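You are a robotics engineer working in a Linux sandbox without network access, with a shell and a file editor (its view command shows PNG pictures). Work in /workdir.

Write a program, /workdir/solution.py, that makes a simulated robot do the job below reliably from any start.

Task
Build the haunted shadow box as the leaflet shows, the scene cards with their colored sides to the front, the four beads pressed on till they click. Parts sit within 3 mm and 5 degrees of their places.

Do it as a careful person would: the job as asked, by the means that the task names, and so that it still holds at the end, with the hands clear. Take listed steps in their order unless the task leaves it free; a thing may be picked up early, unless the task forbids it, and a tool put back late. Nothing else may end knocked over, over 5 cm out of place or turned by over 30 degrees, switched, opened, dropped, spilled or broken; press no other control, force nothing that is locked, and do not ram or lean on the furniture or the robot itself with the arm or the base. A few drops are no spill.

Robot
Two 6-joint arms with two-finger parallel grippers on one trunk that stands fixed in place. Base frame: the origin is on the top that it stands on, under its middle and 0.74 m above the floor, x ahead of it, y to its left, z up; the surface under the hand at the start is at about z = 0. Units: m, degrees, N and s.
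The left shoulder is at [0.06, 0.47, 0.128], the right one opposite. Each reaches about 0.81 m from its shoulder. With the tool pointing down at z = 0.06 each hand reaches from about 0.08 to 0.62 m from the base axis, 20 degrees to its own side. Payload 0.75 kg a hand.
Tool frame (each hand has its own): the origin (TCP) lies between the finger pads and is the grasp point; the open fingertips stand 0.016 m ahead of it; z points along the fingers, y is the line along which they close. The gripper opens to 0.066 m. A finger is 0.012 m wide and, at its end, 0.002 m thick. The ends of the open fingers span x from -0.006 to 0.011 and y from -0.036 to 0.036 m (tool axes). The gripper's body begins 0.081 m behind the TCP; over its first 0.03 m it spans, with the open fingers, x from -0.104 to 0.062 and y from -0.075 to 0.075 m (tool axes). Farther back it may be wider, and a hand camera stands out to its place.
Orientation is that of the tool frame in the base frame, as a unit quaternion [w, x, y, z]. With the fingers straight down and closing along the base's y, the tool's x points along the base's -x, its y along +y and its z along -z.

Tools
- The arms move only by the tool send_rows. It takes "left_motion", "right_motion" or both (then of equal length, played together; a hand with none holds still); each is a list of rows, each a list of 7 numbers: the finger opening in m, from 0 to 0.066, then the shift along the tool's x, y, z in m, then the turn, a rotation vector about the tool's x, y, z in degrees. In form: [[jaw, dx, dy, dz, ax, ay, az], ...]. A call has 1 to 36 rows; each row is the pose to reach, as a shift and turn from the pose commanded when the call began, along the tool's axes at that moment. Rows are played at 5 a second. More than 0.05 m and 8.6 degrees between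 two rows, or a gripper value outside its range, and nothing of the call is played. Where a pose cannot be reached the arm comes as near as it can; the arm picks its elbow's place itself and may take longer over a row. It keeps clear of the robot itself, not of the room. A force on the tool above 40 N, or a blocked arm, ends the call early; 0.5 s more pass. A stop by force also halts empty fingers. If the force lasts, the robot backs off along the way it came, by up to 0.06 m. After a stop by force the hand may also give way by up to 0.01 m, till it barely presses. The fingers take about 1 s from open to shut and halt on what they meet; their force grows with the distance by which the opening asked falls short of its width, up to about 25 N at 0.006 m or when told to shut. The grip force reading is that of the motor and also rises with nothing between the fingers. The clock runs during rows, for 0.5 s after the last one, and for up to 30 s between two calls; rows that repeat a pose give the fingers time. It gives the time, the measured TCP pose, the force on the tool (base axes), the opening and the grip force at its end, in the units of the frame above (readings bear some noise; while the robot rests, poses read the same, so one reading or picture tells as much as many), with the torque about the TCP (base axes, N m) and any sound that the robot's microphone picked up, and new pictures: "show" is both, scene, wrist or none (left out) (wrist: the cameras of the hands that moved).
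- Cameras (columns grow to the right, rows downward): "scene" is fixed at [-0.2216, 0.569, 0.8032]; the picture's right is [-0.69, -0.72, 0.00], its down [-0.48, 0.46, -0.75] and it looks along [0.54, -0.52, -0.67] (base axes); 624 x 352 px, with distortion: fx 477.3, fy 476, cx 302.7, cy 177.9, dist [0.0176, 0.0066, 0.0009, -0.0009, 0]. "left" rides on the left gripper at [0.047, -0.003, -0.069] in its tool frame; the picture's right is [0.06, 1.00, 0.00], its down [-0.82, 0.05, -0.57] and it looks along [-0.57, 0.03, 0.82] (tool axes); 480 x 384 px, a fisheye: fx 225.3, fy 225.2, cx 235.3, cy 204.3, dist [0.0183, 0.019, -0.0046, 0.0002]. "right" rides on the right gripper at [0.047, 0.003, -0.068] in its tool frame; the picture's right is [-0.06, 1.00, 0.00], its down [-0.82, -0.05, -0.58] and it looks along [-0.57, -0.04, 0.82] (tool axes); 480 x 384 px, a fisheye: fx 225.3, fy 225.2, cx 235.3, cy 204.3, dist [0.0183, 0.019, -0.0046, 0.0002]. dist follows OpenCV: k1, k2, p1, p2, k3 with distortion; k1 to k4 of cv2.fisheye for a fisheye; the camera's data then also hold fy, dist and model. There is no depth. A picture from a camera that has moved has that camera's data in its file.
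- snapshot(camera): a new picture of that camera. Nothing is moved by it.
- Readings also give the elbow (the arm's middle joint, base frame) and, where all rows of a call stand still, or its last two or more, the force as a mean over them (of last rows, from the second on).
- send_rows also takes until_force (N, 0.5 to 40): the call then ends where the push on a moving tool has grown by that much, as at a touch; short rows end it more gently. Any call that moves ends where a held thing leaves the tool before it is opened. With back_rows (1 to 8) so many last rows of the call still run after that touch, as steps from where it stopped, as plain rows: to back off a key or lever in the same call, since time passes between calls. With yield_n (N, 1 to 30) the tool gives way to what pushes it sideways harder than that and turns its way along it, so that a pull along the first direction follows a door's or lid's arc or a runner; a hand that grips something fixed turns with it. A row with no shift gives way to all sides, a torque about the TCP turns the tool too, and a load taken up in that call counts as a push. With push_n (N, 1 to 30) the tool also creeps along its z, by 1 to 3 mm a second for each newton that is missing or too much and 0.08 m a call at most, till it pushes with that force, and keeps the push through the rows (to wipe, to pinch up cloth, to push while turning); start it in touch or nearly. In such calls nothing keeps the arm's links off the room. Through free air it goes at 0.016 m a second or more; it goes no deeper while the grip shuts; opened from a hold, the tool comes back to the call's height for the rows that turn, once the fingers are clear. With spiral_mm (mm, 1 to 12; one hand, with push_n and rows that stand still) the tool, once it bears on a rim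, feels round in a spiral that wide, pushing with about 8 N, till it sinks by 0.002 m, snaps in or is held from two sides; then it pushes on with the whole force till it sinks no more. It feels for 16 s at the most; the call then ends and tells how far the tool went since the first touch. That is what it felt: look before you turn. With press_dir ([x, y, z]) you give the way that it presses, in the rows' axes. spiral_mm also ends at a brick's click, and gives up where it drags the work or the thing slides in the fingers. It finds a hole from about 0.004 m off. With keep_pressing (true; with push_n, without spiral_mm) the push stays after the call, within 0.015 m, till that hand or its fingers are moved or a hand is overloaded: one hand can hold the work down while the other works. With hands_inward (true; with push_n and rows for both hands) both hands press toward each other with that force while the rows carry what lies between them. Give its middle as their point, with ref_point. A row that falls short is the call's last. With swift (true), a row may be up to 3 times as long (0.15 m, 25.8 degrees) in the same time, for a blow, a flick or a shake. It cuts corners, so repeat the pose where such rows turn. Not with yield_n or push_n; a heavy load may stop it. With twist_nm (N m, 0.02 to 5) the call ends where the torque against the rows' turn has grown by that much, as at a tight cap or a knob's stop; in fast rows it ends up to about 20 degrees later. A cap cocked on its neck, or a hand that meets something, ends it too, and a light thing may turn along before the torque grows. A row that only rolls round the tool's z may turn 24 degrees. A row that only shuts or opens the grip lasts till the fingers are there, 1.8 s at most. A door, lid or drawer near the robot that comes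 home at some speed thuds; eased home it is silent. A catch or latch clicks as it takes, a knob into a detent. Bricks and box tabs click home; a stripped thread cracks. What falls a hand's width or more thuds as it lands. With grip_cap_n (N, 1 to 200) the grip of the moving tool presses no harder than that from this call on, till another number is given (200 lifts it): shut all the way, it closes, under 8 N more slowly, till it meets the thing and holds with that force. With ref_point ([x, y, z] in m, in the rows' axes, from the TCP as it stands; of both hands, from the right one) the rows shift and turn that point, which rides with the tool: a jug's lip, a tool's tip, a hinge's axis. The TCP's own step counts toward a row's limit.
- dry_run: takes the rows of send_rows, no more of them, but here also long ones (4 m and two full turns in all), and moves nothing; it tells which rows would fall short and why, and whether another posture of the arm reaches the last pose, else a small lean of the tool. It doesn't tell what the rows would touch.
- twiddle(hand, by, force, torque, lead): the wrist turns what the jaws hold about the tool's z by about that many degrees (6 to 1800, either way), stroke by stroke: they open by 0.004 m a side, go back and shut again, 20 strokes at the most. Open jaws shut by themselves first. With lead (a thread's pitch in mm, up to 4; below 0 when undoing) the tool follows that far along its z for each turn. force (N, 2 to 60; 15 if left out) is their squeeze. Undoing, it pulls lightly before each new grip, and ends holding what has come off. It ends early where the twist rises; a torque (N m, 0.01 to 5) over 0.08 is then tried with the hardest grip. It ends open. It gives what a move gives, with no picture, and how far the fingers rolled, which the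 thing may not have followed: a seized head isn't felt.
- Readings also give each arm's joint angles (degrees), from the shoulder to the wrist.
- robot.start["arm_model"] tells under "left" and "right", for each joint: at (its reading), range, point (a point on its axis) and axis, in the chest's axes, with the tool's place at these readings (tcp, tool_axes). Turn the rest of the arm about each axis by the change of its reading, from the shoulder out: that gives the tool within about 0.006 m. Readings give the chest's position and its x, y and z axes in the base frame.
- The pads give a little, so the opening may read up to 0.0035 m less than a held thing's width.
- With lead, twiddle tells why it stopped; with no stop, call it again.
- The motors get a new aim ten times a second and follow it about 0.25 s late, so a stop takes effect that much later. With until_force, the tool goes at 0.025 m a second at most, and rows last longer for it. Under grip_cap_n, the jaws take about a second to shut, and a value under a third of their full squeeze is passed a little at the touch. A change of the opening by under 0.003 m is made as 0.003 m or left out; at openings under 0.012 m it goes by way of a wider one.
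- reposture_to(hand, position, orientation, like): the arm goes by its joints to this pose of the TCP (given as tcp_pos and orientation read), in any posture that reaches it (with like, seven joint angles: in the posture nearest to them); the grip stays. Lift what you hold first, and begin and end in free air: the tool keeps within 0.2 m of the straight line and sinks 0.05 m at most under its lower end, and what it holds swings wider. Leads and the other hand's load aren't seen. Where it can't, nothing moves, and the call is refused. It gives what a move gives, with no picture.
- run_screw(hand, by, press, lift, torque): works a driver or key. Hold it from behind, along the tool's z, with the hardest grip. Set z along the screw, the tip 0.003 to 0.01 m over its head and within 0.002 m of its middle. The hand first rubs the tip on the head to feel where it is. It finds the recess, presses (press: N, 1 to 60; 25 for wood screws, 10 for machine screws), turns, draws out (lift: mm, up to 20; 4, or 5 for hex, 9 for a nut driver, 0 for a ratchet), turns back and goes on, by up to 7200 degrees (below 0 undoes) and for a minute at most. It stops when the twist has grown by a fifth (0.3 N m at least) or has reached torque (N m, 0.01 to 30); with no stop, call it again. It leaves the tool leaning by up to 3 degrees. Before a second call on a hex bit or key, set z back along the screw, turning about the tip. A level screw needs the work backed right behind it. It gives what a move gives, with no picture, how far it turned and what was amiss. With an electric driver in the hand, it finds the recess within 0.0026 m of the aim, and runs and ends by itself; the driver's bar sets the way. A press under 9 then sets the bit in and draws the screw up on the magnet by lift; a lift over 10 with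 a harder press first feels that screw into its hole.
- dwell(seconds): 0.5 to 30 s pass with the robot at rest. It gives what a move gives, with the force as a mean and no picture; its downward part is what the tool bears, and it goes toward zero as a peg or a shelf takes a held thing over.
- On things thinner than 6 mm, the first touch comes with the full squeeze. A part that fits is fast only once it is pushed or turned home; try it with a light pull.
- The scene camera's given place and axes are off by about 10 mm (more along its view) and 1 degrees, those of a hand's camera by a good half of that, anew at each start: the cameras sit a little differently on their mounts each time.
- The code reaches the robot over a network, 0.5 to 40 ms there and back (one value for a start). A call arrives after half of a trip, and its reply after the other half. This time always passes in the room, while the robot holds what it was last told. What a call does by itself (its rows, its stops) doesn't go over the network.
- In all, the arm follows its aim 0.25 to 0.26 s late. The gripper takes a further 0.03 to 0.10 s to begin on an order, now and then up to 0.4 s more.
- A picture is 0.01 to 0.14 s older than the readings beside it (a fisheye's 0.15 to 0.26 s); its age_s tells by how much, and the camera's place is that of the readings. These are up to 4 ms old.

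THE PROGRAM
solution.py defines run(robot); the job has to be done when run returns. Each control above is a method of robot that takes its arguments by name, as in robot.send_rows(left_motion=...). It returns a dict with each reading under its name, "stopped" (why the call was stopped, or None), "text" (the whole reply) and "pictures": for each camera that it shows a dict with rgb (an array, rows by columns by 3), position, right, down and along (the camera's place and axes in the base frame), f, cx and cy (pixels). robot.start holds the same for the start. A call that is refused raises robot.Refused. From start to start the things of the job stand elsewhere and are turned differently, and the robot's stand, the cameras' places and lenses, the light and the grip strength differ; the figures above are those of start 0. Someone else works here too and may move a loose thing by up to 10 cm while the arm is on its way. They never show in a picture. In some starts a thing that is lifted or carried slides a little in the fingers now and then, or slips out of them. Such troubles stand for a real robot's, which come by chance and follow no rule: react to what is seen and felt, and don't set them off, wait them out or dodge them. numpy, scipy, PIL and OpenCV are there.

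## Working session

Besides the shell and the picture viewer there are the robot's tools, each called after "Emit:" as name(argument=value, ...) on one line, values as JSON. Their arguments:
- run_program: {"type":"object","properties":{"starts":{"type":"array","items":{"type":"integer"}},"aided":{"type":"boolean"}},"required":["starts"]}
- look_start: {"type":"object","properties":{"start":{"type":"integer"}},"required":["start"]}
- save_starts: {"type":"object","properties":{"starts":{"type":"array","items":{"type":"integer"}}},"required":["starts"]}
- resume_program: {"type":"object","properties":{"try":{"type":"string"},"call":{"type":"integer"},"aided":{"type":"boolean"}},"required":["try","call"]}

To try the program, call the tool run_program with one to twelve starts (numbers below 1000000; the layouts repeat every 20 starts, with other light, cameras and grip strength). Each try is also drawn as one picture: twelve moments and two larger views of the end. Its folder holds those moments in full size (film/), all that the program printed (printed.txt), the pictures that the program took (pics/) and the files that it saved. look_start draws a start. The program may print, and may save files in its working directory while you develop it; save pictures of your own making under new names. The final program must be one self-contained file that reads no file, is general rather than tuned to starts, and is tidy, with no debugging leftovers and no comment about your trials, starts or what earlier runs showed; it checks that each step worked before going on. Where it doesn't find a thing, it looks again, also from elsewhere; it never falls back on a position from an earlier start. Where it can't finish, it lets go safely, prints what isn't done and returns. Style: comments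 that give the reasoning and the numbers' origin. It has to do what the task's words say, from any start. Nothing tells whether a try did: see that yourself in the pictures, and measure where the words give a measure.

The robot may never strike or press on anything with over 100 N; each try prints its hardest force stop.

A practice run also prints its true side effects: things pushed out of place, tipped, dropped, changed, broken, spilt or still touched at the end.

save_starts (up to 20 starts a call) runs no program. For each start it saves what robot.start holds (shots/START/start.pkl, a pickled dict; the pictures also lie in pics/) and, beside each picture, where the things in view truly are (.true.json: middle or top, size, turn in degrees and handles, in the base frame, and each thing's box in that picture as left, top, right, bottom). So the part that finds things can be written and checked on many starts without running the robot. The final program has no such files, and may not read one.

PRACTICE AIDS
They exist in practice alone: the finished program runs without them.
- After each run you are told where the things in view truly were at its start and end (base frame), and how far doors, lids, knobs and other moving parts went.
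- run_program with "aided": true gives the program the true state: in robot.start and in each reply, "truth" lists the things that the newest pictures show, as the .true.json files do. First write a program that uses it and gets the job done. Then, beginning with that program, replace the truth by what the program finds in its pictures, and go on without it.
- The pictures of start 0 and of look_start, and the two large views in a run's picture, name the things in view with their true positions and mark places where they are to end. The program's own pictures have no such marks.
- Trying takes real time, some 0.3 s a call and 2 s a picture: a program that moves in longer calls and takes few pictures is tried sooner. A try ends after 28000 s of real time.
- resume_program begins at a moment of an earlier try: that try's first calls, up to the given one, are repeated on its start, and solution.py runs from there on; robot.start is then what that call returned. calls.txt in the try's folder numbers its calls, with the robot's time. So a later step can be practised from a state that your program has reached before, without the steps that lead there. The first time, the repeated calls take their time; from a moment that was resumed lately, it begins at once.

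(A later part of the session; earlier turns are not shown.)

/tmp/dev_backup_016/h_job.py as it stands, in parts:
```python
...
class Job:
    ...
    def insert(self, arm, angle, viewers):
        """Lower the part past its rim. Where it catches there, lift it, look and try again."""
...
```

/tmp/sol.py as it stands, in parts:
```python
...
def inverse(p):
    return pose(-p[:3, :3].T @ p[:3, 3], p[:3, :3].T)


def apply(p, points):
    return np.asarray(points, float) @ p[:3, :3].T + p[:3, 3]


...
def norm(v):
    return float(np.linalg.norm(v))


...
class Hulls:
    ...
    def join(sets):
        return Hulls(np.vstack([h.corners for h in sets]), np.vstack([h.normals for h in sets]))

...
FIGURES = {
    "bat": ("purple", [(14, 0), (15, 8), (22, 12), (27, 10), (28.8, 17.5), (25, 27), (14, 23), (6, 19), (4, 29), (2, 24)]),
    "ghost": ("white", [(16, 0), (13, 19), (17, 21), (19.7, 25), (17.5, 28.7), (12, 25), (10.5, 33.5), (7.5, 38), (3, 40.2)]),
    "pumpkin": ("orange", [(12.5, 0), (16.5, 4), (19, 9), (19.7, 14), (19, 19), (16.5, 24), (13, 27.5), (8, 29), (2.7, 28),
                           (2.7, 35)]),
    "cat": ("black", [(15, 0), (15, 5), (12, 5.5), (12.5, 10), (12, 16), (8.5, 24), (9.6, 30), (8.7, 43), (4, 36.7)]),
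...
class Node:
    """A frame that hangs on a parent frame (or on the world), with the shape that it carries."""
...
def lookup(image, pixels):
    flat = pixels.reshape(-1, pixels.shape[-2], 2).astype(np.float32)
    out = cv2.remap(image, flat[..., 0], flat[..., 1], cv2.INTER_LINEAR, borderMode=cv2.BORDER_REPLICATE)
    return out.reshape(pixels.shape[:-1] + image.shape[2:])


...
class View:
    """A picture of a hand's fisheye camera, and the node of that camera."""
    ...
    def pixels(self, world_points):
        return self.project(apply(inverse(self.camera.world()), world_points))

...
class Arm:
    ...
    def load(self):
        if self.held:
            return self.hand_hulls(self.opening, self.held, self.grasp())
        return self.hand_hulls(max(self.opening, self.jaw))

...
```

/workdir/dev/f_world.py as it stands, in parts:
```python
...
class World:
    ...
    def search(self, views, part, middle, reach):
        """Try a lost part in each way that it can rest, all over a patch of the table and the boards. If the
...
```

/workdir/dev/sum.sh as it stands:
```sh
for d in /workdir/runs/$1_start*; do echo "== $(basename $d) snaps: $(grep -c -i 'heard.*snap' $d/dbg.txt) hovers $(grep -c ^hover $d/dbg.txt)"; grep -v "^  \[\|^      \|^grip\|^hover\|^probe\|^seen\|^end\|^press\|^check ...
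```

```bash
cd /workdir; cat dev/e_arm.py; cat dev/harness.py dev/driver.py dev/build.py dev/head.txt
```

```text
from c_parts import *
from d_vision import *

# The arm as its motors reckon it (from robot.start["arm_model"]). Joints: waist, shoulder, elbow,
# forearm roll, wrist pitch, tool roll.
UPPER_ARM, FOREARM, HAND = np.array([59.55, 0, 300]), 300, 199.8
# The limits keep off the stops, off a straight wrist, and off an elbow so straight that a millimetre of
# reach takes more than a degree.
JOINT_LOW = np.array([-120, -80, 28, -120, 12, -172])
JOINT_HIGH = np.array([120, 67, 170, 120, 123, 172])
FOREARM_HULL = Hulls(box((-38, -38, -330), (38, 38, 30)))
ELBOW_HULL = Hulls(box((-16, -62, 240), (85, 62, 320)))
OPEN = 66
DOWN = np.diag([-1.0, 1, -1])
PAD = np.array([3.3, 0, 11.5])  # the fingers toe in, so they grip just behind their tips
TOE_IN = 0.1
EMPTY = 0.9  # shut on nothing the opening reads 0, on the thinnest part 1.9

# How the true arm differs from that: mean and spread of six joint offsets, of the shift and tilt of the
# arm's foot, of the shift and turn of the tool, of three joints' give under load, and of two links' lengths.
FLAW_MEAN = np.array([0, 0, 0, 0, 0, 0, -3.5, 0, -1.5, 0, 0, 0, 0.2, 0, -0.5, 0, -0.2, 0, 0.1, -0.6, 1, 0, 0])
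FLAW_SPREAD = np.array([1.5, 1, 1, 3, 2.5, 3.5, 2.5, 2.5, 2, 0.3, 0.4, 0.05, 0.4, 0.4, 0.6, 0.2, 0.2, 0.2, 0.6, 1, 3, 1.5, 1.5])

# How far each joint rests from its command: a constant, sag per load, and friction, plain and per load.
LAG_MEAN = np.array([(0, 0, -0.2, 0), (0, 1.35, -0.05, -0.87), (0.05, 1.5, -0.18, -0.62), (0, 3, -0.08, 0), (0, 3, -0.12, 0), (0, 0, -0.33, 0)])
LAG_SPREAD = np.array([(0.03, 0, 0.05, 0), (0.2, 0.4, 0.1, 0.2), (0.15, 0.4, 0.08, 0.1), (0.05, 2, 0.05, 0), (0.1, 2, 0.05, 0),
                       (0.08, 0, 0.08, 0)])

# Degrees that each joint gives per N m, from pressing the fingers on the table.
GIVE = np.array([0.2, 0.2, 0.2, 1.1, 1.1, 1.1])


class Setback(Exception):
    """A step didn't go as planned. The job takes stock and goes on from how things are."""


def links(shoulder, q, stretch=(0, 0)):
    """The tool's pose, and the load that the arm's weight puts on each joint (in about 10 N m)."""
    r0 = turn(q[0] * Z)
    r1 = r0 @ turn(q[1] * Y)
    r2 = r1 @ turn(q[2] * Y)
    r3 = r2 @ turn(q[3] * Z)
    r5 = r3 @ turn(q[4] * Y) @ turn(q[5] * Z)
    upper, fore, hand = r1 @ UPPER_ARM * (1 + stretch[0] / 306), r2[:, 2] * (FOREARM + stretch[1]), r5[:, 2] * HAND
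    moments = np.array([0 * hand, 2.2 * upper + 1.3 * fore + hand / 2, 1.3 * fore + hand / 2, hand / 2, hand / 2, 0 * hand])
    axes = np.array([Z, r0[:, 1], r0[:, 1], r2[:, 2], r3[:, 1], Z])
    return pose(shoulder + upper + fore + hand, r5), (axes[:, 1] * moments[:, 0] - axes[:, 0] * moments[:, 1]) / 1000


def joints(shoulder, tool):
    """Joint angles for a tool pose, with the elbow up."""
    wrist = tool[:3, 3] - HAND * tool[:3, 2] - shoulder
    upper, bend = norm(UPPER_ARM), np.arctan2(UPPER_ARM[0], UPPER_ARM[2])
    elbow = np.arccos(np.clip((wrist @ wrist - upper ** 2 - FOREARM ** 2) / (2 * upper * FOREARM), -1, 1))
    lean = np.arctan2(norm(wrist[:2]), wrist[2]) - np.arctan2(FOREARM * np.sin(elbow), upper + FOREARM * np.cos(elbow))
    q = np.degrees([np.arctan2(wrist[1], wrist[0]), lean - bend, elbow + bend])
    r = (turn(q[0] * Z) @ turn((q[1] + q[2]) * Y)).T @ tool[:3, :3]
    return np.r_[q, np.degrees([np.arctan2(r[1, 2], r[0, 2]), np.arccos(np.clip(r[2, 2], -1, 1)), np.arctan2(r[2, 1], -r[2, 0])])]


def within_limits(q, margin=0):
    return (q > JOINT_LOW + margin).all() and (q < JOINT_HIGH - margin).all()


class Arm:
    """An arm with its hand and camera. Poses given to it are true ones: it makes up for the flaws that the
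    pictures have shown, and for the joints' sag and friction, which it learns as it moves."""

    def __init__(self, robot, name):
        self.robot, self.name = robot, name
        self.side = 1 if name == "left" else -1
        self.shoulder = np.array([60, 470 * self.side, 128.0])
        self.flaws, self.nudge = FLAW_MEAN.copy(), np.eye(4)
        self.lag, self.lag_doubt = LAG_MEAN.copy(), np.array([np.diag(s ** 2) for s in LAG_SPREAD])
        self.tool = Node("palm", np.eye(4), None, palm_shape())
        self.fingers = [Node("finger", np.eye(4), self.tool, finger_shape(side)) for side in (-1, 1)]
        self.camera = Node("camera", np.eye(4), self.tool)
        self.pinch = Node("pinch", pose(PAD), self.tool)
        self.command, self.adrift, self.jaw, self.held, self.other = None, True, OPEN, None, None
        self.snaps, self.retreat = 0, []
        self.read(robot.start)

    def true_pose(self, q, flaws=None):
        f = self.flaws if flaws is None else flaws
        load = links(self.shoulder, q)[1]
        tool = links(np.zeros(3), q + f[:6] + load * f[[18, 18, 19, 20, 20, 20]], f[21:23])[0]
        return pose(self.shoulder) @ twist(f[6:12]) @ tool @ twist(f[12:18])

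    def flaw_effects(self):
        back = inverse(self.true_pose(self.q))
        return np.array([twist_of(back @ self.true_pose(self.q, self.flaws + step)) / 0.01
                         for step in 0.01 * np.eye(len(self.flaws))]).T

    def solve(self, target, rounds=4):
        """The joint readings at which the tool truly is at the target."""
        target = target @ inverse(self.nudge)
        guess = target
        for _ in range(rounds):
            guess = guess @ inverse(self.true_pose(joints(self.shoulder, guess))) @ target
        return joints(self.shoulder, guess)

    def reaches(self, target, margin=0):
        return within_limits(self.solve(target), margin)

    def leaning(self, target):
        """The target, with the fingers leaning away from the shoulder as far as it takes to reach it."""
        axis = unit(np.cross(target[:3, 3] - self.shoulder, Z))
        for angle in range(0, 70, 3):
            leant = pose(target[:3, 3], turn(axis * angle) @ target[:3, :3])
            if self.reaches(leant, 5):
                return leant
        return target

    def read(self, reply):
        self.reply = reply
        w, x, y, z = reply[self.name + "_orientation"]
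        read = pose(1000 * np.array(reply[self.name + "_tcp_pos"]), Rotation.from_quat([x, y, z, w]).as_matrix())
        # The joint angles are given to 0.1 degrees and pin the tool's turn better than its quaternion does.
        angles = np.array(reply[self.name + "_joint angles"])[[0, 1, 3, 4, 5, 6]] * np.array([-self.side, 1, 1] * 2)[[0, 1, 2, 3, 4, 0]]
        read = read @ pose(rotation=turn(0.5 * turn_of(inverse(read) @ links(self.shoulder, angles)[0])))
        self.q = joints(self.shoulder, read)
        self.opening = 1000 * reply[self.name + "_opening"]
        self.tool.local = self.true_pose(self.q) @ self.nudge
        for finger, side in zip(self.fingers, (-1, 1)):
            finger.local = pose(side * self.opening / 2 * Y)

    def here(self):
        return self.tool.local.copy()

    def lag_terms(self, q, way):
        load = links(self.shoulder, q)[1]
        return np.array([np.ones(6), load, way, way * np.abs(load)]).T

    def learn_lag(self, terms, lag, noise):
        for j in np.flatnonzero(np.abs(terms[:, 2]) == 1):
            doubt = self.lag_doubt[j]
            doubt[0, 0] += 0.015 ** 2
            gain = doubt @ terms[j] / (terms[j] @ doubt @ terms[j] + noise ** 2)
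            self.lag[j] += gain * np.clip(lag[j] - self.lag[j] @ terms[j], -0.5, 0.5)
            doubt -= np.outer(gain, terms[j] @ doubt)

    def call(self, control, **arguments):
        """A stop makes the pose that each arm has reached its new command."""
        try:
            reply = getattr(self.robot, control)(**arguments)
        except self.robot.Refused as refusal:
            self.command, self.adrift = links(self.shoulder, self.q)[0], True
            raise Setback(f"the {self.name} arm refused a move: {refusal}") from refusal
        self.snaps += sum(line.startswith("heard") and "snap" in line for line in reply["text"].splitlines())
        for arm in (self, self.other):
            arm.read(reply)
            if reply["stopped"]:
                arm.command, arm.adrift = links(arm.shoulder, arm.q)[0], True
        if reply["stopped"]:
            raise Setback(f"the {self.name} arm {reply['stopped']}")

    def anchor_command(self):
        """Rows count from the commanded pose, which no reading tells; only reposture_to sets it outright."""
        q = self.q - (self.lag * self.lag_terms(self.q, np.zeros(6))).sum(1)
        self.command, self.adrift = links(self.shoulder, q)[0], False
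        self.call("reposture_to", hand=self.name, position=(self.command[:3, 3] / 1000).tolist(),
                  orientation=np.roll(Rotation.from_matrix(self.command[:3, :3]).as_quat(), 1).tolist(),
                  like=list(self.reply[self.name + "_joint angles"]))

    def send(self, commands):
        """Play commanded poses, in as many rows and calls as it takes."""
        poses = [self.command]
        for command in commands:
            step = twist_of(inverse(poses[-1]) @ command)
            parts = int(max(norm(step[:3]) / 48, norm(step[3:]) / 8.3)) + 1
            poses += [poses[-1] @ twist(step * k / parts) for k in range(1, parts + 1)]
        for first in range(1, len(poses), 36):
            batch = poses[first:first + 36]
            rows = [[self.jaw / 1000, *(twist_of(inverse(self.command) @ p) / [1000, 1000, 1000, 1, 1, 1]).tolist()] for p in batch]
            self.command = batch[-1]
            self.call("send_rows", **{self.name + "_motion": rows})

    def hand_hulls(self, jaw, part=None, grasp=None):
        """The hand's bodies in the tool's frame, with a part held by a grasp (the tool in the part's frame)."""
        hulls = [finger.shape.hulls.moved(pose(side * jaw / 2 * Y)) for finger, side in zip(self.fingers, (-1, 1))]
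        return Hulls.join(hulls + [self.tool.shape.hulls] + ([part.shape.hulls.moved(inverse(grasp))] if part else []))

    def grasp(self):
        return inverse(self.pinch.local @ self.held.local)

    def load(self):
        if self.held:
            return self.hand_hulls(self.opening, self.held, self.grasp())
        return self.hand_hulls(max(self.opening, self.jaw))

    def body(self, q, hand):
        """The bodies of the hand with what it carries and, last, of the forearm and the elbow, at these joint readings."""
        tool = self.true_pose(q)
        forearm = pose(tool[:3, 3] - HAND * tool[:3, 2], turn(q[0] * Z) @ turn((q[1] + q[2]) * Y))
        upper_arm = pose(self.shoulder, turn(q[0] * Z) @ turn(q[1] * Y))
        return Hulls.join([hand.moved(tool), FOREARM_HULL.moved(forearm), ELBOW_HULL.moved(upper_arm)])

    def levers(self, q, point):
        """How a point that rides with the tool shifts, and how the tool turns, per degree of each joint."""
        poses = [self.true_pose(q + step) @ pose(point) for step in np.vstack([np.zeros(6), 0.01 * np.eye(6)])]
        return np.array([np.r_[p[:3, 3] - poses[0][:3, 3], turn_of(p @ inverse(poses[0]))] for p in poses[1:]]).T / 0.01

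    def follow(self, path, rest=1, free=True):
        """Go along joint readings, a row each. Each joint's command leads it by the joint's friction."""
        commands, start, last = [self.command], self.q, self.q
        for q in path:
            terms = self.lag_terms(q, np.clip((q - last) / 0.02, -1, 1))
            aim, last = q - (self.lag * terms).sum(1), q
            commands.append(links(self.shoulder, aim)[0])
        self.send(commands[1:] + commands[-1:] * rest)
        if free and not self.adrift:
            self.learn_lag(terms * (np.abs(last - start) > 0.15)[:, None], self.q - aim, 0.25)

    def line(self, target, step, start=None):
        """Joint readings along a straight line, eased at both ends. The tool rolls whichever way round
        keeps its joint off the stop."""
        start = self.here() if start is None else start
        change = inverse(start) @ target
        axis = np.cross(Z, change[:3, 2])
        swing = unit(axis) * np.degrees(np.arctan2(norm(axis), change[2, 2]))
        roll = turn_of(turn(-swing) @ change[:3, :3])[2]
        for roll in (roll, roll - np.sign(roll) * 360):
            length = max(norm(change[:3, 3]) / step, np.hypot(norm(swing), roll) / min(6.5, step / 3))
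            if length > 2.5:
                speed = np.r_[0.4, np.ones(int(np.ceil(length - 0.8))), 0.4]
            else:
                speed = np.ones(max(1, int(np.ceil(length))))
            path = np.array([self.solve(start @ pose(t * change[:3, 3], turn(t * swing) @ turn(t * roll * Z)))
                             for t in np.cumsum(speed) / speed.sum()])
            if np.abs(np.diff(np.r_[self.solve(start)[5], path[:, 5]])).max() < 90 and within_limits(path[-1], -1.5):
                return list(path)
        raise Setback(f"the {self.name} arm cannot reach {np.round(target[:3, 3])}")

    def move(self, *targets, step=32, jaw=None, rest=1, free=True):
        """Straight lines through the targets, at step mm a row."""
        if jaw is not None:
            self.jaw = jaw
        if norm((targets[-1] - self.here())[:3, 3]) > 100:
            self.nudge = np.eye(4)
        path, start = [], self.true_pose(self.q) @ self.nudge
        for target in targets:
            path, start = path + self.line(target, step, start), target
        self.follow(path, rest, free)

    def settle(self, target, point, within=0.5, tries=5):
        """Correct the pose until a point that rides with the tool is that near, seen from above, to where the
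        target puts it. The big joints stick and jump, so the wrist makes up the last 2.5 mm."""
        for _ in range(tries):
            miss = np.r_[apply(target, point) - apply(self.here(), point), turn_of(target @ inverse(self.here()))]
            if norm(miss[:2]) > 2.5 or abs(miss[2]) > 2.5 or norm(miss[3:]) > 1.5:
                self.move(target, step=8)
            elif norm(miss[:2]) > within or abs(miss[5]) > 0.8 * within + 0.1:
                levers = self.levers(self.q, point)[[0, 1, 5], 3:]
                self.follow([self.q + np.r_[0, 0, 0, np.linalg.solve(levers.T @ levers + 0.02 * np.eye(3), levers.T @ miss[[0, 1, 5]])]])
            else:
                break

    def press(self, target, point, force):
        """Go to the target and lean on it with a force at a point that rides with the tool. The joints are
        springs: each is told to go past by what it gives under its share of the force."""
        q = self.solve(target)
        torque = force @ np.degrees(self.levers(q, point)[:3]) / 1000
        self.follow(np.linspace(self.q, q + GIVE * torque, 5)[1:], rest=2, free=False)

    def relax(self):
        """Stay here and take the strain off the joints."""
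        self.follow([self.q], free=False)

    def set_jaw(self, jaw):
        self.jaw = jaw
        self.send([self.command] * 2)

    def view(self, picture=None):
        picture = picture or self.robot.snapshot(camera=self.name)["pictures"][self.name]
        view = View(picture, self.camera)
        view.own = {self.tool, *self.fingers}
        return view

    def mask_fingers(self, view):
        for finger, side in zip(self.fingers, (-1, 1)):
            view.cover(apply(finger.world(), FINGER * [1, side, 1]), 2)
        return view

    def find_camera(self):
        """The camera sits some millimetres off its stated place; the fingers in its picture tell where."""
        picture = self.robot.start["pictures"][self.name]
        axes = np.array([picture["right"], picture["down"], picture["along"]], float).T
        stated = pose(1000 * np.array(picture["position"]), Rotation.from_matrix(axes).as_matrix())
        self.camera.local = inverse(links(self.shoulder, self.q)[0]) @ stated
        covariance, view = variances([6, 6, 6, 0.5, 0.5, 0.5]), self.view(picture)
        fit = Fit([view], self.fingers, [self.camera], covariance, [])
        self.camera.local = candidates([view], self.fingers, self.camera, covariance, [])[0]
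        fit.run()
        for jaw in (36, 16):
            self.set_jaw(jaw)
            fit = Fit([self.view()], self.fingers, [self.camera], fit.covariance, []).run((3, 2, 1.5))
        self.jaw = OPEN
"""practice only: logs calls, pictures and fits"""
import sys,pickle,time,os,copy
import numpy as np,cv2
import d_vision,e_arm,f_world,devv
from a_geom import *
np.set_printoptions(precision=2,suppress=True,linewidth=220)
class H: pass
h=H();h.n=0;h.pic=0;h.log=[];h.moves=[];h.truth=None;h.time=0;h.draw=True
class Robot:
    def __init__(s,r): s._r=r;s.start=r.start;s.Refused=r.Refused
    def __getattr__(s,k):
        f=getattr(s._r,k)
        def g(**kw):
            o=f(**kw);h.n+=1;h.time=o.get('time',h.time)
            if o.get('truth'): h.truth=o['truth']
            if o.get('stopped') or 'short' in o['text'] or 'heard' in o['text'] or o.get('sound'): print(f'[{h.n}] {k}:',o.get('stopped'),'|',' '.join(l for l in o['text'].split('\n') if not l.startswith(('left_','right_','chest','time')))[:500],o.get('sound',''))
            if k=='snapshot':
                p=dict(o['pictures'][kw['camera']]);p['hand']=kw['camera'];p['truth']=o.get('truth');p['call']=h.n;o['pictures'][kw['camera']]=p;h.log.append(p);p['i']=len(h.log)-1
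            return o
        return g
def start(robot,n0=0):
    sys.stdout=open('dbg.txt','w',buffering=1);os.makedirs('fit',exist_ok=True);h.n=n0
    return Robot(robot)
_view=e_arm.Arm.view
def view(s,picture=None):
    v=_view(s,picture)
    if picture is None:
        p=h.log[-1];p['q']=s.q.copy();p['opening']=s.opening;v.p=p
    return v
e_arm.Arm.view=view
_follow=e_arm.Arm.follow
def follow(s,path,rest=1,free=True):
    q0=s.q.copy();c0=s.command.copy();r=_follow(s,path,rest,free)
    prev=path[-2] if len(path)>1 else q0
    h.moves.append(dict(n=h.n,hand=s.name,q0=q0,goal=path[-1],way=np.clip((path[-1]-prev)/.02,-1,1),cmd=e_arm.joints(s.shoulder,s.command),c0=c0,c1=s.command.copy(),q=s.q.copy(),free=free,rows=len(path),force=s.reply[s.name+'_ft_force'],held=s.held.name if s.held else None))
    e=s.true_pose(s.q)[:3,3]-s.true_pose(path[-1])[:3,3]
    print(f'  [{h.n}] t={h.time} {s.name} rows {len(path)} at',s.here()[:3,3].round(1),'err',e,'rot',round(norm(turn_of(inverse(s.true_pose(s.q))@s.true_pose(path[-1]))),2),'F',np.array(s.reply[s.name+'_ft_force']),'jaw',round(s.opening,1),'' if free else 'contact')
    return r
e_arm.Arm.follow=follow
_commit=f_world.World.commit
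def commit(w,fit):
    d=fit.drift().reshape(-1,6);_commit(w,fit)
    print(f'  [{h.n}] fit pics',[v.p['i'] for v in fit.views],' '.join(f'{n.name}:{fit.support(n)[0]:.2f}/{fit.support(n)[1]}' for n in fit.targets if fit.support(n)[1]))
    for n,x in zip(fit.free,d):
        if np.abs(x).max()>.25: print('      ',n.name,x,'+-',np.sqrt(np.diag(fit.covariance))[6*fit.free.index(n):][:6])
    for v in fit.views: note(w,v,fit)
f_world.World.commit=commit
def note(w,v,fit=None):
    v.p['cam']=v.camera.world();v.p['poses']=[(n.name,n.world()) for n in w.boards+w.parts+[n for a in w.arms for n in (a.tool,*a.fingers)]];v.p['mount']=v.camera.local.copy()
    if fit is not None and h.draw: cv2.imwrite(f'fit/{v.p["i"]:03d}_{v.p["hand"]}.jpg',devv.draw(fit,v)[::-1,::-1,::-1],[1,88])
def finish():
    pickle.dump(h.log,open('log.pkl','wb'));pickle.dump(h.moves,open('moves.pkl','wb'));print('calls',h.n,'pics',len(h.log),'time',h.time,'cpu',time.process_time())
def save(w,name):
    S=dict(n=h.n,doubt=w.doubt,room=w.room.corners,boards=[b.local for b in w.boards],
      parts=[(w.boards.index(p.parent) if p.parent in w.boards else None,p.local) for p in w.parts],
      arms=[{**{k:getattr(a,k) for k in ('flaws','nudge','lag','lag_doubt','command','adrift','jaw')},'cam':a.camera.local} for a in w.arms])
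    pickle.dump(S,open(f'cp_{name}.pkl','wb'));print('checkpoint',name,'call',h.n)
def load(w,path):
    S=pickle.load(open(path,'rb'));h.n=S['n'];w.doubt=S['doubt'];w.room=f_world.Hulls(S['room'])
    for b,l in zip(w.boards,S['boards']): b.local=l
    for p,(k,l) in zip(w.parts,S['parts']): p.parent=None if k is None else w.boards[k];p.local=l
    for a,d in zip(w.arms,S['arms']):
        a.camera.local=d.pop('cam')
        for k,v in d.items(): setattr(a,k,v)
        a.read(a.reply)
import sys; sys.path.insert(0,'/workdir/dev')
import harness,traceback,pickle,os
import h_job
from h_job import *
RESUME=None
_install=Job.install
def install(J,part):
    if part.parent is J.world.base: J.to_do.remove(part);return
    harness.save(J.world,J.world.parts.index(part));print('=====',part.name)
    _install(J,part)
Job.install=install
if RESUME: Job.prepare=lambda J: harness.load(J.world,RESUME)
def run(robot):
    robot=harness.start(robot)
    try: h_job.run(robot)
    except Exception: traceback.print_exc(file=sys.stdout)
    harness.finish()
import re,sys
D='/workdir/dev/'
head=open(D+'head.txt').read()
body=[]
for f in ('a_geom','b_shape','c_parts','d_vision','e_arm','f_world','g_plan','h_job'):
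    lines=[l for l in open(D+f+'.py').read().split('\n') if not re.match(r'(from|import) ',l) and not re.match(r'\s*print\("(grip|hover|probe|rocked|seen|end|press|slid|dbg)"',l)]
    body.append('\n'.join(lines).strip('\n'))
open(sys.argv[1] if len(sys.argv)>1 else '/workdir/solution.py','w').write(head+'\n\n\n'.join(body)+'\n')
"""Builds the haunted shadow box."""

from contextlib import suppress

import cv2
import numpy as np
from scipy.linalg import block_diag
from scipy.spatial.transform import Rotation
```

```bash
cd /workdir; cp solution.py /tmp/solution_020.py; cp -r dev /tmp/dev_backup_020; cat runs/020_start35/printed.txt | head -30; ls runs/020_start35/pics | tail -25; tail -50 runs/020_start35/calls.txt | cut -c1-150 | head -30
```

```text
cat: the right arm stopped in row 7 (right hand): the held thing left the tool; the commanded pose is now the measured one
cat: the cat cannot be found
cat: there is no way to take the cat
cat: there is no way to take the cat
cat: there is no way to take the cat
cat: there is no way to take the cat
cat: there is no way to take the cat
cat: there is no way to take the cat
cat: there is no way to take the cat
cat: there is no way to take the cat
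cat: there is no way to take the cat
cat: there is no way to take the cat
cat: there is no way to take the cat
cat: there is no way to take the cat
cat: there is no way to take the cat
cat: there is no way to take the cat
cat: there is no way to take the cat
cat: there is no way to take the cat
cat: given up
Not done: cat, bat
555_right.png
559_left.json
559_left.png
560_right.json
560_right.png
562_right.json
562_right.png
574_right.json
574_right.png
577_right.json
577_right.png
579_right.json
579_right.png
581_right.json
581_right.png
583_right.json
583_right.png
586_right.json
586_right.png
588_right.json
588_right.png
590_right.json
590_right.png
592_right.json
592_right.png
493 793.5 s send_rows
494 795.5 s send_rows
495 796.4 s send_rows
496 796.4 s snapshot
497 796.5 s snapshot
498 797.9 s send_rows
499 798.8 s send_rows
500 799.7 s send_rows
501 800.6 s send_rows
502 802.2 s send_rows
503 803.3 s send_rows
504 803.4 s snapshot
505 803.4 s snapshot
506 804.7 s send_rows
507 805.9 s send_rows
508 808.0 s send_rows
509 808.0 s snapshot
510 808.1 s snapshot
511 812.8 s send_rows
512 812.9 s snapshot
513 814.9 s send_rows
514 816.7 s send_rows
515 817.8 s send_rows
516 819.7 s send_rows
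517 822.9 s send_rows
518 823.9 s send_rows
519 828.0 s send_rows
520 828.8 s reposture_to
521 834.3 s send_rows
522 835.2 s reposture_to
```

```bash
cd /workdir; python3 -c "
import cv2,numpy as np
ims=[cv2.imread(f'runs/020_start35/pics/{n}_right.png')[::-1,::-1] for n in (562,574,577,579,581,583,586,588,592)]
cv2.imwrite('v/a.png',np.vstack([np.hstack(ims[i:i+3]) for i in (0,3,6)]))"; cp dev/driver.py solution.py
```

```text
(no output)
```

View /workdir/v/a.png

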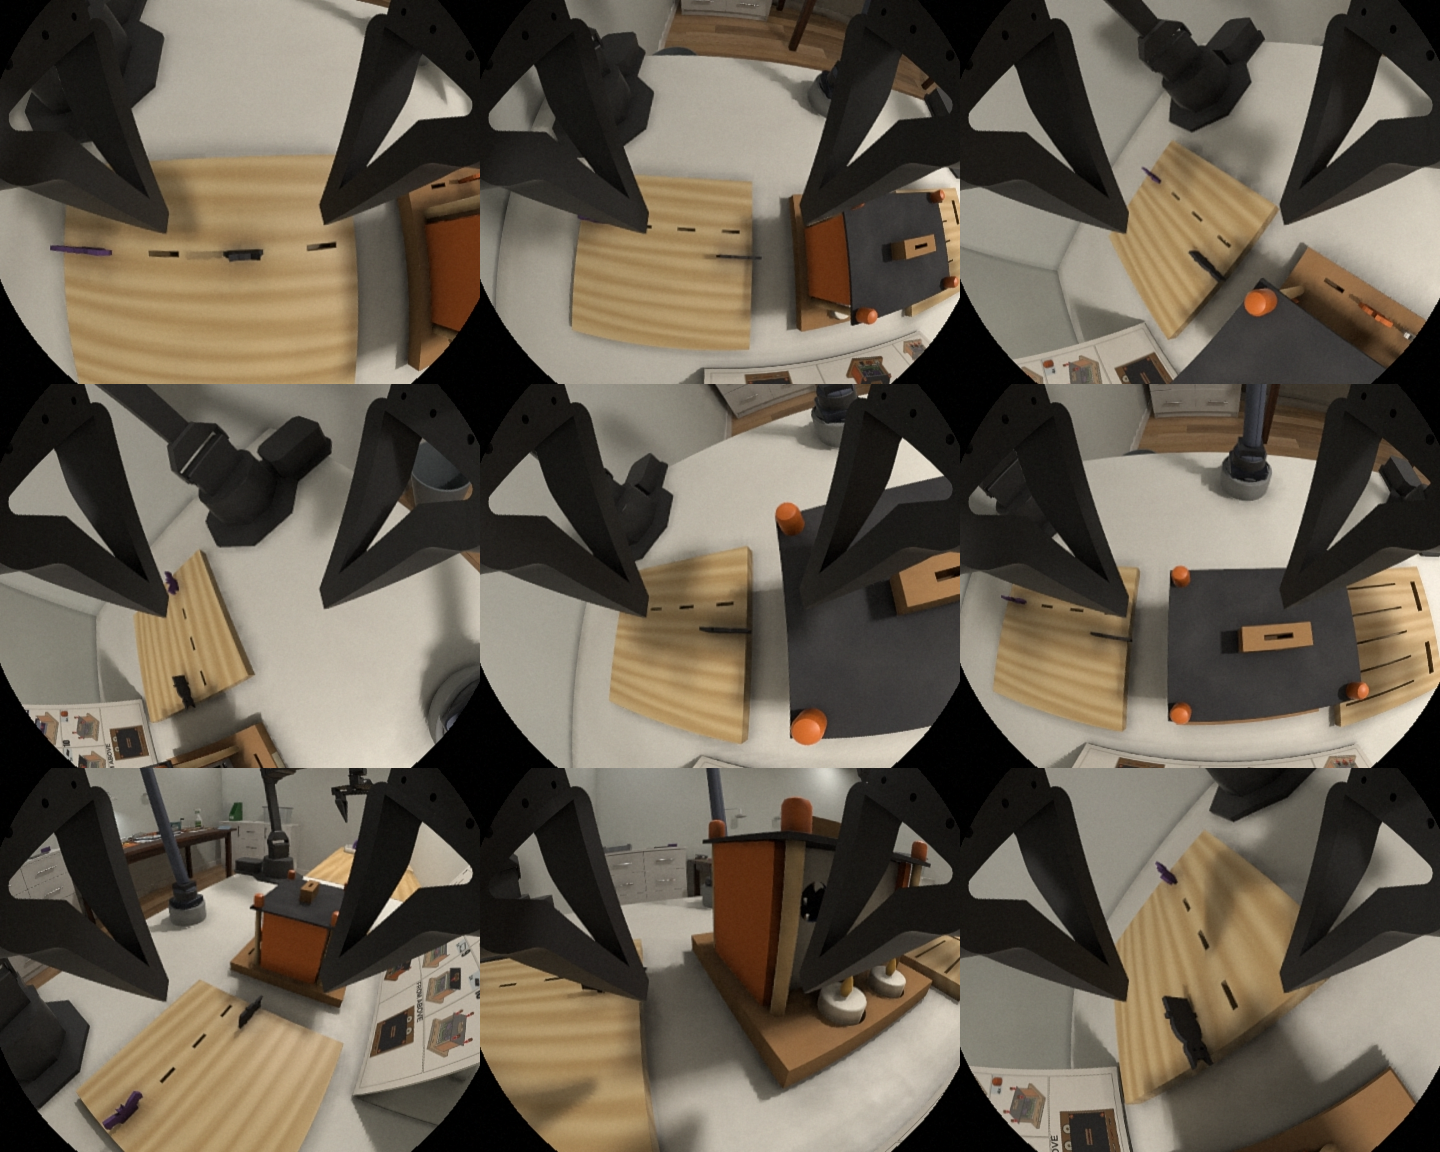

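Emit:
run_program(starts=[35,40], aided=true)

```text
start 35: the program ran to its end; ended at 889 s after 557 calls; force stops 0; side effects: none; picture: runs/021_start35/film.png
truly, at the start (base frame, m): shadow box base middle [0.323, -0.018, 0.073], turned -88.0 degrees; grooved wall middle [0.261, 0.34, 0.067], turned -87.0 degrees; grooved wall middle [0.385, 0.345, 0.067], turned -87.0 degrees; white scene card middle [0.377, 0.21, 0.059], turned -87.0 degrees; green scene card middle [0.237, 0.204, 0.059], turned -87.0 degrees; black scene card middle [0.421, 0.212, 0.059], turned -87.0 degrees; purple scene card middle [0.329, 0.208, 0.059], turned -87.0 degrees; blue scene card middle [0.283, 0.206, 0.059], turned -87.0 degrees; battery candle middle [0.346, -0.421, 0.041], turned -91.0 degrees; battery candle middle [0.414, -0.423, 0.041], turned -91.0 degrees; shadow box roof middle [0.375, -0.286, 0.032], turned -91.0 degrees; ghost figure middle [0.276, -0.345, 0.032], turned -91.0 degrees; pumpkin figure middle [0.278, -0.219, 0.03], turned -91.0 degrees; cat figure middle [0.277, -0.282, 0.034], turned -91.0 degrees; bat figure middle [0.274, -0.413, 0.027], turned -91.0 degrees; cap bead middle [0.227, -0.227, 0.028], turned 89.0 degrees
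truly, at the end (base frame, m): shadow box base middle [0.323, -0.018, 0.073], turned -88.0 degrees; grooved wall middle [0.325, -0.098, 0.07], turned 92.0 degrees; grooved wall middle [0.321, 0.062, 0.07], turned -89.0 degrees; white scene card middle [0.283, -0.019, 0.076], turned -88.0 degrees; green scene card middle [0.303, -0.019, 0.076], turned -88.0 degrees; black scene card middle [0.323, -0.018, 0.076], turned -88.0 degrees; purple scene card middle [0.342, -0.017, 0.076], turned -88.0 degrees; blue scene card middle [0.363, -0.017, 0.076], turned -88.0 degrees; battery candle middle [0.401, 0.015, 0.03], turned -167.0 degrees; battery candle middle [0.402, -0.048, 0.03], turned -59.0 degrees; shadow box roof middle [0.323, -0.018, 0.146], turned -88.0 degrees; ghost figure middle [0.236, 0.031, 0.035], turned -89.0 degrees; pumpkin figure middle [0.238, -0.021, 0.033], turned -88.0 degrees; cat figure middle [0.239, -0.072, 0.037], turned -88.0 degrees; bat figure middle [0.323, -0.018, 0.166], turned -88.0 degrees; cap bead middle [0.381, 0.063, 0.146], turned 171.0 degrees

start 40: the program ran to its end; ended at 916 s after 620 calls; force stops 0; side effects: none; picture: runs/021_start40/film.png
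truly, at the start (base frame, m): shadow box base middle [0.336, -0.047, 0.073], turned -86.0 degrees; grooved wall middle [0.261, 0.33, 0.067], turned -90.0 degrees; grooved wall middle [0.385, 0.33, 0.067], turned -90.0 degrees; white scene card middle [0.371, 0.195, 0.059], turned -90.0 degrees; green scene card middle [0.231, 0.195, 0.059], turned -90.0 degrees; black scene card middle [0.415, 0.195, 0.059], turned -90.0 degrees; purple scene card middle [0.323, 0.195, 0.059], turned -90.0 degrees; blue scene card middle [0.277, 0.195, 0.059], turned -90.0 degrees; battery candle middle [0.364, -0.415, 0.041], turned -82.0 degrees; battery candle middle [0.432, -0.406, 0.041], turned -82.0 degrees; shadow box roof middle [0.372, -0.277, 0.032], turned -82.0 degrees; ghost figure middle [0.283, -0.351, 0.032], turned -82.0 degrees; pumpkin figure middle [0.266, -0.226, 0.03], turned -82.0 degrees; cat figure middle [0.275, -0.288, 0.034], turned -82.0 degrees; bat figure middle [0.292, -0.418, 0.027], turned -82.0 degrees; cap bead middle [0.217, -0.242, 0.028], turned 98.0 degrees
truly, at the end (base frame, m): shadow box base middle [0.336, -0.047, 0.073], turned -86.0 degrees; grooved wall middle [0.341, -0.127, 0.07], turned 93.0 degrees; grooved wall middle [0.331, 0.033, 0.07], turned -86.0 degrees; white scene card middle [0.296, -0.05, 0.076], turned -86.0 degrees; green scene card middle [0.316, -0.049, 0.076], turned -87.0 degrees; black scene card middle [0.336, -0.047, 0.076], turned -86.0 degrees; purple scene card middle [0.356, -0.045, 0.076], turned -86.0 degrees; blue scene card middle [0.376, -0.044, 0.076], turned -86.0 degrees; battery candle middle [0.412, -0.012, 0.03], turned 173.0 degrees; battery candle middle [0.418, -0.075, 0.03], turned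 -57.0 degrees; shadow box roof middle [0.335, -0.048, 0.146], turned -86.0 degrees; ghost figure middle [0.248, -0.001, 0.035], turned -86.0 degrees; pumpkin figure middle [0.252, -0.052, 0.033], turned -86.0 degrees; cat figure middle [0.255, -0.105, 0.037], turned -86.0 degrees; bat figure middle [0.335, -0.047, 0.166], turned -86.0 degrees; cap bead middle [0.391, 0.036, 0.146], turned -124.0 degrees
```

```bash
cd /workdir; sh dev/sum.sh 021; for s in 35 40; do echo == $s; grep -n "slid\|=====" runs/021_start$s/dbg.txt | awk '/=====/{n=$2" "$3} /slid \[/{print n, $0}' | python3 -c "
import sys,re,numpy as np
for l in sys.stdin:
    v=np.array([float(x) for x in re.search(r'\[(.*)\]',l).group(1).split()])
    if np.linalg.norm(v)>3.5: print(l.strip())"; done; cat runs/020_start40/printed.txt | head -8
```

```text
== 021_start35 snaps: 4 hovers 18
purple card: the purple card has slid in the fingers
The shadow box is built.
calls 557 pics 175 time 888.6 cpu 79.434788172
== 021_start40 snaps: 4 hovers 21
bead: the bead has caught on the way in
bead: the bead has slid in the fingers
The shadow box is built.
calls 620 pics 181 time 915.6 cpu 82.585104694
== 35
wall  164:slid [ 0.03  0.1   0.99 -0.16 -3.53  0.03]
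purple card 289:slid [-0.01  0.1   3.27 -0.23 -2.61 -0.01]
== 40
bead  549:slid [ 0.3  -0.05 -0.08  0.85 13.84 -0.18]
bead  558:slid [-0.64 -0.03 -0.01  1.47 -4.28 -1.15]
bead: the bead has caught on the way in
bead: the bead cannot be seated as it is held
bead: the bead cannot be seated as it is held
bead: the bead cannot be seated as it is held
bead: the bead cannot be seated as it is held
bead: the bead cannot be seated as it is held
bead: the bead cannot be seated as it is held
bead: the bead cannot be seated as it is held
```

```bash
cd /workdir; for d in runs/018_* runs/019_* runs/021_*; do grep "slid \[\|=====\|caught\|left the tool\|does not go" $d/dbg.txt | python3 -c "
import sys,re,numpy as np
n='';k=0;out=[]
for l in sys.stdin:
    if l.startswith('====='): n=l[6:].strip();k=0;continue
    if not l.startswith('slid'): 
        if not l.startswith('['): out.append(n+':'+l.strip()[-22:])
        continue
    v=np.array([float(x) for x in re.search(r'\[(.*)\]',l).group(1).split()]);k+=1
    if np.linalg.norm(v[[0,2]])>2.5 or abs(v[4])>6: out.append(f'{n}#{k}({v[0]:.0f},{v[2]:.0f},{v[4]:.0f}d)')
print('$d'[5:],'; '.join(out))"; done; grep -h "slid\|caught" runs/020_*/printed.txt | sort | uniq -c
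```

```text
018_start10 ghost:s now the measured one
018_start11 
018_start12 ghost:e ghost does not go in; ghost:e ghost does not go in; ghost:e ghost does not go in
018_start13 
018_start14 bead:s caught on the way in; cat:s caught on the way in
018_start15 
018_start16 
018_start17 bead:s caught on the way in
018_start18 
018_start2 
018_start7 
018_start8 
019_start20 black card#1(2,2,4d); bead#2(-0,-0,9d); bead:s caught on the way in
019_start21 white card#1(3,1,-0d)
019_start22 
019_start23 black card#1(1,4,2d)
019_start24 
019_start25 bead#2(-1,-0,9d); bead:s caught on the way in; ghost#3(0,-0,-6d); ghost:s caught on the way in
019_start26 white card#1(-2,3,3d)
019_start27 
019_start28 green card#1(2,5,0d); white card#1(4,2,-0d); ghost#3(0,-3,-8d); ghost:s caught on the way in
019_start29 wall#3(-0,-0,6d); wall:s caught on the way in
019_start30 
019_start31 bead#2(-0,0,14d); bead:s caught on the way in; pumpkin#3(-1,1,13d); pumpkin:s caught on the way in; pumpkin#4(-3,0,-5d); pumpkin#5(2,-2,-6d)
021_start35 purple card#1(-0,3,-3d)
021_start40 bead#2(0,-0,14d); bead:s caught on the way in
      6 bead: the bead has caught on the way in
      5 bead: the bead has slid in the fingers
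      1 cat: the cat has slid in the fingers
      1 ghost: the ghost has caught on the way in
      2 ghost: the ghost has slid in the fingers
      1 pumpkin: the pumpkin has slid in the fingers
      1 roof: the roof has slid in the fingers
```

```bash
cd /workdir/dev; cat t_zoom.py devv.py | head -90; python3 - <<'E'
import pickle,numpy as np,glob,cv2,sys
sys.path.insert(0,'.')
from f_world import *
best={}
for d in sorted(glob.glob('../runs/019_start2[0-5]')):
    L=pickle.load(open(d+'/log.pkl','rb'))
    for p in L:
        if 'poses' not in p: continue
        v=View(p,Node('c',p['cam']))
        for n,w in p['poses']:
            if n in FIGURES:
                e=apply(inverse(w),p['cam'][:3,3])-[0,0,15];dist=norm(e);px=v.pixels(apply(w,[0,0,15]))
                if not(50<px[0]<430 and 40<px[1]<230): continue
                sc=abs(e[0])/dist/dist
                r=int(225*32/dist)
                crop=p['rgb'][max(int(px[1])-r,0):int(px[1])+r,max(int(px[0])-r,0):int(px[0])+r]
                best.setdefault((n,e[0]>0),[]).append((sc,cv2.resize(crop[::-1,::-1],(170,170),interpolation=cv2.INTER_CUBIC)))
rows=[]
for n in FIGURES:
    row=[]
    for b in (False,True):
        l=sorted(best.get((n,b),[]),key=lambda x:-x[0])
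        l=[l[k][1] if k<len(l) else np.zeros((170,170,3),np.uint8) for k in (0,3,7,12)]
        row+=l
    rows.append(np.hstack(row))
cv2.imwrite('../v/a.png',np.vstack(rows)[...,::-1])
E
```

```text
import sys,pickle,numpy as np,cv2
L=pickle.load(open(sys.argv[1]+'/log.pkl','rb'));items=eval(sys.argv[2]);cols=int(sys.argv[3])
ims=[]
for i,x,y,r in items:
    im=np.ascontiguousarray(L[i]['rgb'][::-1,::-1]);s=300/r
    im=cv2.warpAffine(im,np.array([[s,0,300-s*x],[0,s,300-s*y]]),(600,600),flags=cv2.INTER_CUBIC);im=np.clip((im/255.)**.8*290,0,255).astype(np.uint8);cv2.putText(im,f"{i} {L[i]['hand']}",(5,20),0,.6,(255,255,0),2);ims.append(im)
while len(ims)%cols: ims.append(ims[0]*0)
cv2.imwrite('/workdir/v/a.png',np.vstack([np.hstack(ims[i:i+cols]) for i in range(0,len(ims),cols)])[:,:,::-1])
import pickle,time
from d_vision import *
import lib
np.set_printoptions(precision=2,suppress=True,linewidth=170)
def mm(M): M=M.copy();M[:3,3]*=1000;return M
def draw(fit,view,s=2,extra=()):
    im=cv2.resize(np.clip(view.rgb*200,0,255).astype(np.uint8),None,fx=s,fy=s,interpolation=cv2.INTER_CUBIC)
    m=cv2.resize(view.open,None,fx=s,fy=s)<0.5;im[m,2]=np.clip(im[m,2]+40.,0,255)
    for o in fit.outlines:
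        if o.view is not view: continue
        _,px,n=o.place();g=o.good() if hasattr(o,'miss') else np.ones(len(px),bool)
        for p,k in zip(px,g): cv2.circle(im,tuple(np.round(((p+.5)*s-.5)*16).astype(int)),int(8*s**.7),(0,255,0) if k else (255,0,0),-1,cv2.LINE_AA,4)
    return im
def ba(fits,build,g,names,free_extra=None,iters=4,verbose=True):
    """adjust geometry g[names]; build(g) must (re)assign shapes of nodes"""
    for it in range(iters):
        build(g);n=len(names);H=np.eye(n)/3**2;b=np.zeros(n);tot=[]
        for f in fits: f.run((2,1.5) if it else (3,2,1.5))
        D=[[] for f in fits];base=[[o.residual()[1].copy() for o in f.outlines] for f in fits]
        for k in names:
            g2=dict(g);g2[k]+=1e-4;build(g2)
            for f,d,b0 in zip(fits,D,base): d.append(np.concatenate([(m0-o.residual()[1])/1e-4 for o,m0 in zip(f.outlines,b0)]))
        build(g)
        for f,d in zip(fits,D):
            J,r=map(np.concatenate,zip(*[f.rows(o) for o in f.outlines]));w=np.concatenate([o.merit for o in f.outlines])/(1+(r/.4)**2)/.49
            G=np.array(d).T;A=np.linalg.inv(J.T@(J*w[:,None])+f.stiffness);B=G.T@(J*w[:,None])
            H+=G.T@(G*w[:,None])-B@A@B.T;b+=G.T@(r*w)-B@A@(J.T@(r*w)-f.stiffness@f.drift());tot.append(r[w>.2])
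        C=np.linalg.inv(H);x=C@b
        for k,v in zip(names,x): g[k]+=v*(1.4 if it<iters-1 else 1)
    build(g)
    if verbose: print('rms',np.concatenate(tot).std().round(3),' '.join(f'{k}={g[k]:.2f}±{s:.2f}' for k,s in zip(names,np.sqrt(np.diag(C)))))
    return g
FINGER=np.array([(8.25,0,16.7),(-1.55,0,16.7),(8.25,2,16.7),(-1.55,2,16.7),(-27.7,7.2,-55),(21.5,31.1,-50),(-27.7,33,-55),(28,9,-55),(28,34,-57),(19,4.5,-35)])
def mkview(p,mount=None):
    """view with free camera node; fingers masked"""
    h=p['hand'];r=p['read'];tool=Node('tool',mm(lib.meas(r,h)));m0=inverse(tool.local)@mm(lib.camT(p))
    cam=Node('cam',m0 if mount is None else mount,tool);v=View(p,cam);v.tool=tool;v.p=p;v.q=lib.qest(r,h);v.read=tool.local.copy()
    return v
def finger_shape(s):
    sh=Shape();m=np.array([1,s,1])
    A,B,C,D,E=[np.array(v)*m for v in ((8.25,0,16.69),(-1.55,0,16.69),(-27.65,7.21,-55),(21.51,31.14,-50),(8.25,1.94,16.69))]
    sh.edge(A,B,-s*Y,Z,'black',2.2)
    sh.edge(B,B+.85*(C-B),-s*Y,-X+.3*Z,'black',4.2)
    sh.edge(E,E+.7*(D-E),X+.3*Z,s*Y-.3*X,'black',3.3)
    sh.mark([3],[s*2],[10,0,-10],X-s*Y,'black')
    return sh.done()
FS={s:finger_shape(s) for s in (-1,1)}
def fit_mount(pics):
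    v=mkview(pics[0]);m0=v.camera.local.copy();cam=Node('cam',m0.copy())
    class MF(Fit):
        def look(s): s.outlines=[Outline(v,n,[]) for v,ns in s.pairs for n in ns]
    m=MF([],[],{cam:[6,6,6,.5,.5,.5]},[])
    m.pairs=[(View(p,cam),[Node('f',pose([0,s*p['read'][p['hand']+'_opening']*500,0]),None,FS[s]) for s in (-1,1)]) for p in pics]
    cam.local=candidates([m.pairs[0][0]],m.pairs[0][1],cam,[4,4,4,.5,.5,.5],[])[0]
    m.run();return cam.local
def mask(v,margin=2):
    o=v.p['read'][v.p['hand']+'_opening']*500
    for s in (-1,1): v.cover(apply(v.tool.world(),(FINGER+[0,o,0])*[1,s,1]),margin)
    return v
def truth(p,name,k=0):
    t=[t for t in p['truth'] if name in t['name']][k];return pose([t['centre'][0]*1000,t['centre'][1]*1000,0],turn(Z*(t['yaw']+90)))
def locate(v,targets,scene,spread=(12,12,12,3,3,3),keep=3,extra={}):
    """move the tool node of the view"""
    f=Fit([v],targets,{v.tool:spread,**extra},scene);best=None;s0=f.state()
    for c in candidates([v],targets,v.tool,spread,scene,keep=keep):
        f.restore(s0);v.tool.local=c;f.run();sc=f.support()[1]
        if best is None or sc>best[0]:best=(sc,f.state())
    f.restore(best[1]);f.run((2,1.5));return f
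```

View /workdir/v/a.png

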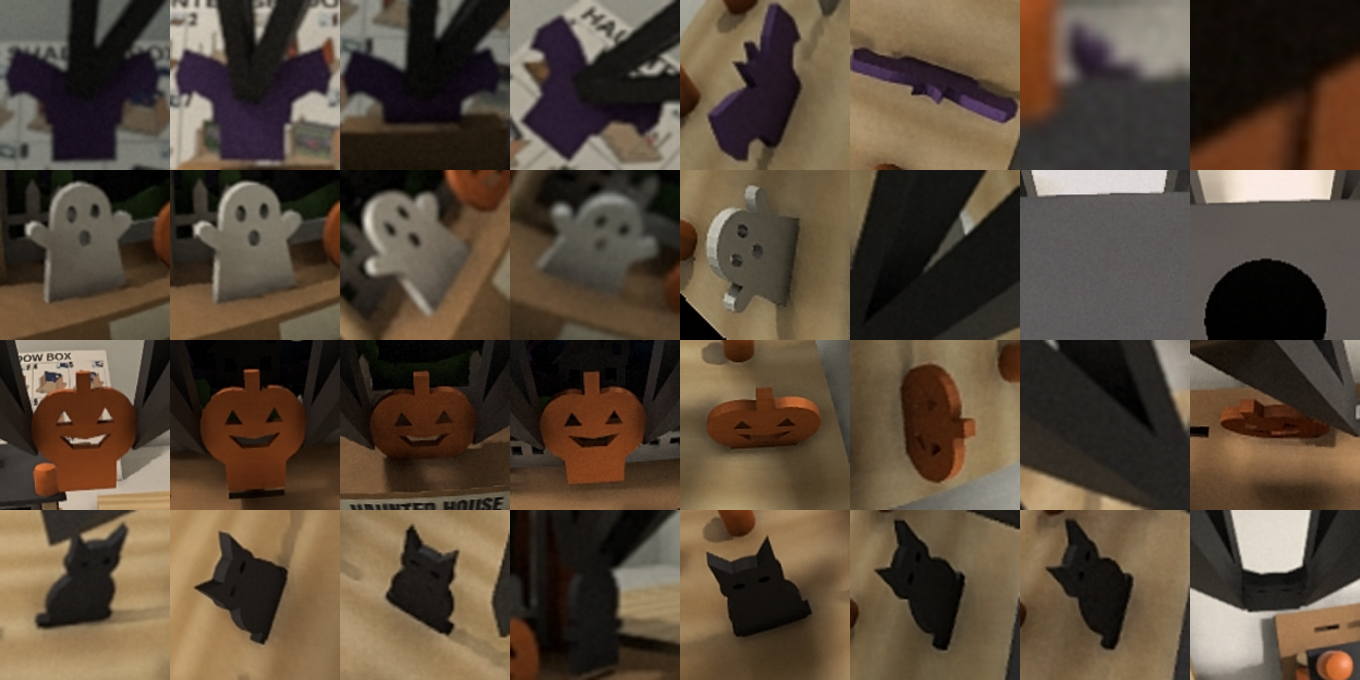

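```bash
cd /workdir/dev; python3 - <<'E'
import pickle,numpy as np,glob,cv2,sys
sys.path.insert(0,'.')
from f_world import *
best=[]
for d in sorted(glob.glob('../runs/019_start*'))+sorted(glob.glob('../runs/018_start1[1-5]')):
    L=pickle.load(open(d+'/log.pkl','rb'))
    for p in L:
        if 'poses' not in p: continue
        w=dict(p['poses'])['cat']
        v=View(p,Node('c',p['cam']))
        e=apply(inverse(w),p['cam'][:3,3])-[0,0,15];dist=norm(e);px=v.pixels(apply(w,[0,0,15]))
        if not(50<px[0]<430 and 40<px[1]<300) or dist>230: continue
        sc=abs(e[0])/dist/dist
        ys,zs=np.meshgrid(np.arange(26,-26,-.2),np.arange(48,-18,-.2))
        P=apply(w,np.stack([0*ys+2*np.sign(e[0]),ys,zs],-1))
        im=lookup(v.rgb,v.pixels(P))
        im=np.clip(im**.6*300,0,255).astype(np.uint8)
        half=[(12,-14),(12,0)]+FIGURES['cat'][1];o=np.array(half+[(-y,z) for y,z in half[::-1]])
        cv2.polylines(im,[np.int32(np.c_[26-o[:,0],48-o[:,1]]*5)],True,(0,255,0),1)
        if im[200:220,110:150].mean()<100 and im[180:200,:30].mean()>100: best.append((sc,im))
best.sort(key=lambda x:-x[0]);print(len(best))
l=[b[1] for b in best[:30:3]]
cv2.imwrite('../v/a.png',np.vstack([np.hstack(l[:5]),np.hstack(l[5:10])])[...,::-1])
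E
```

```text
158
```

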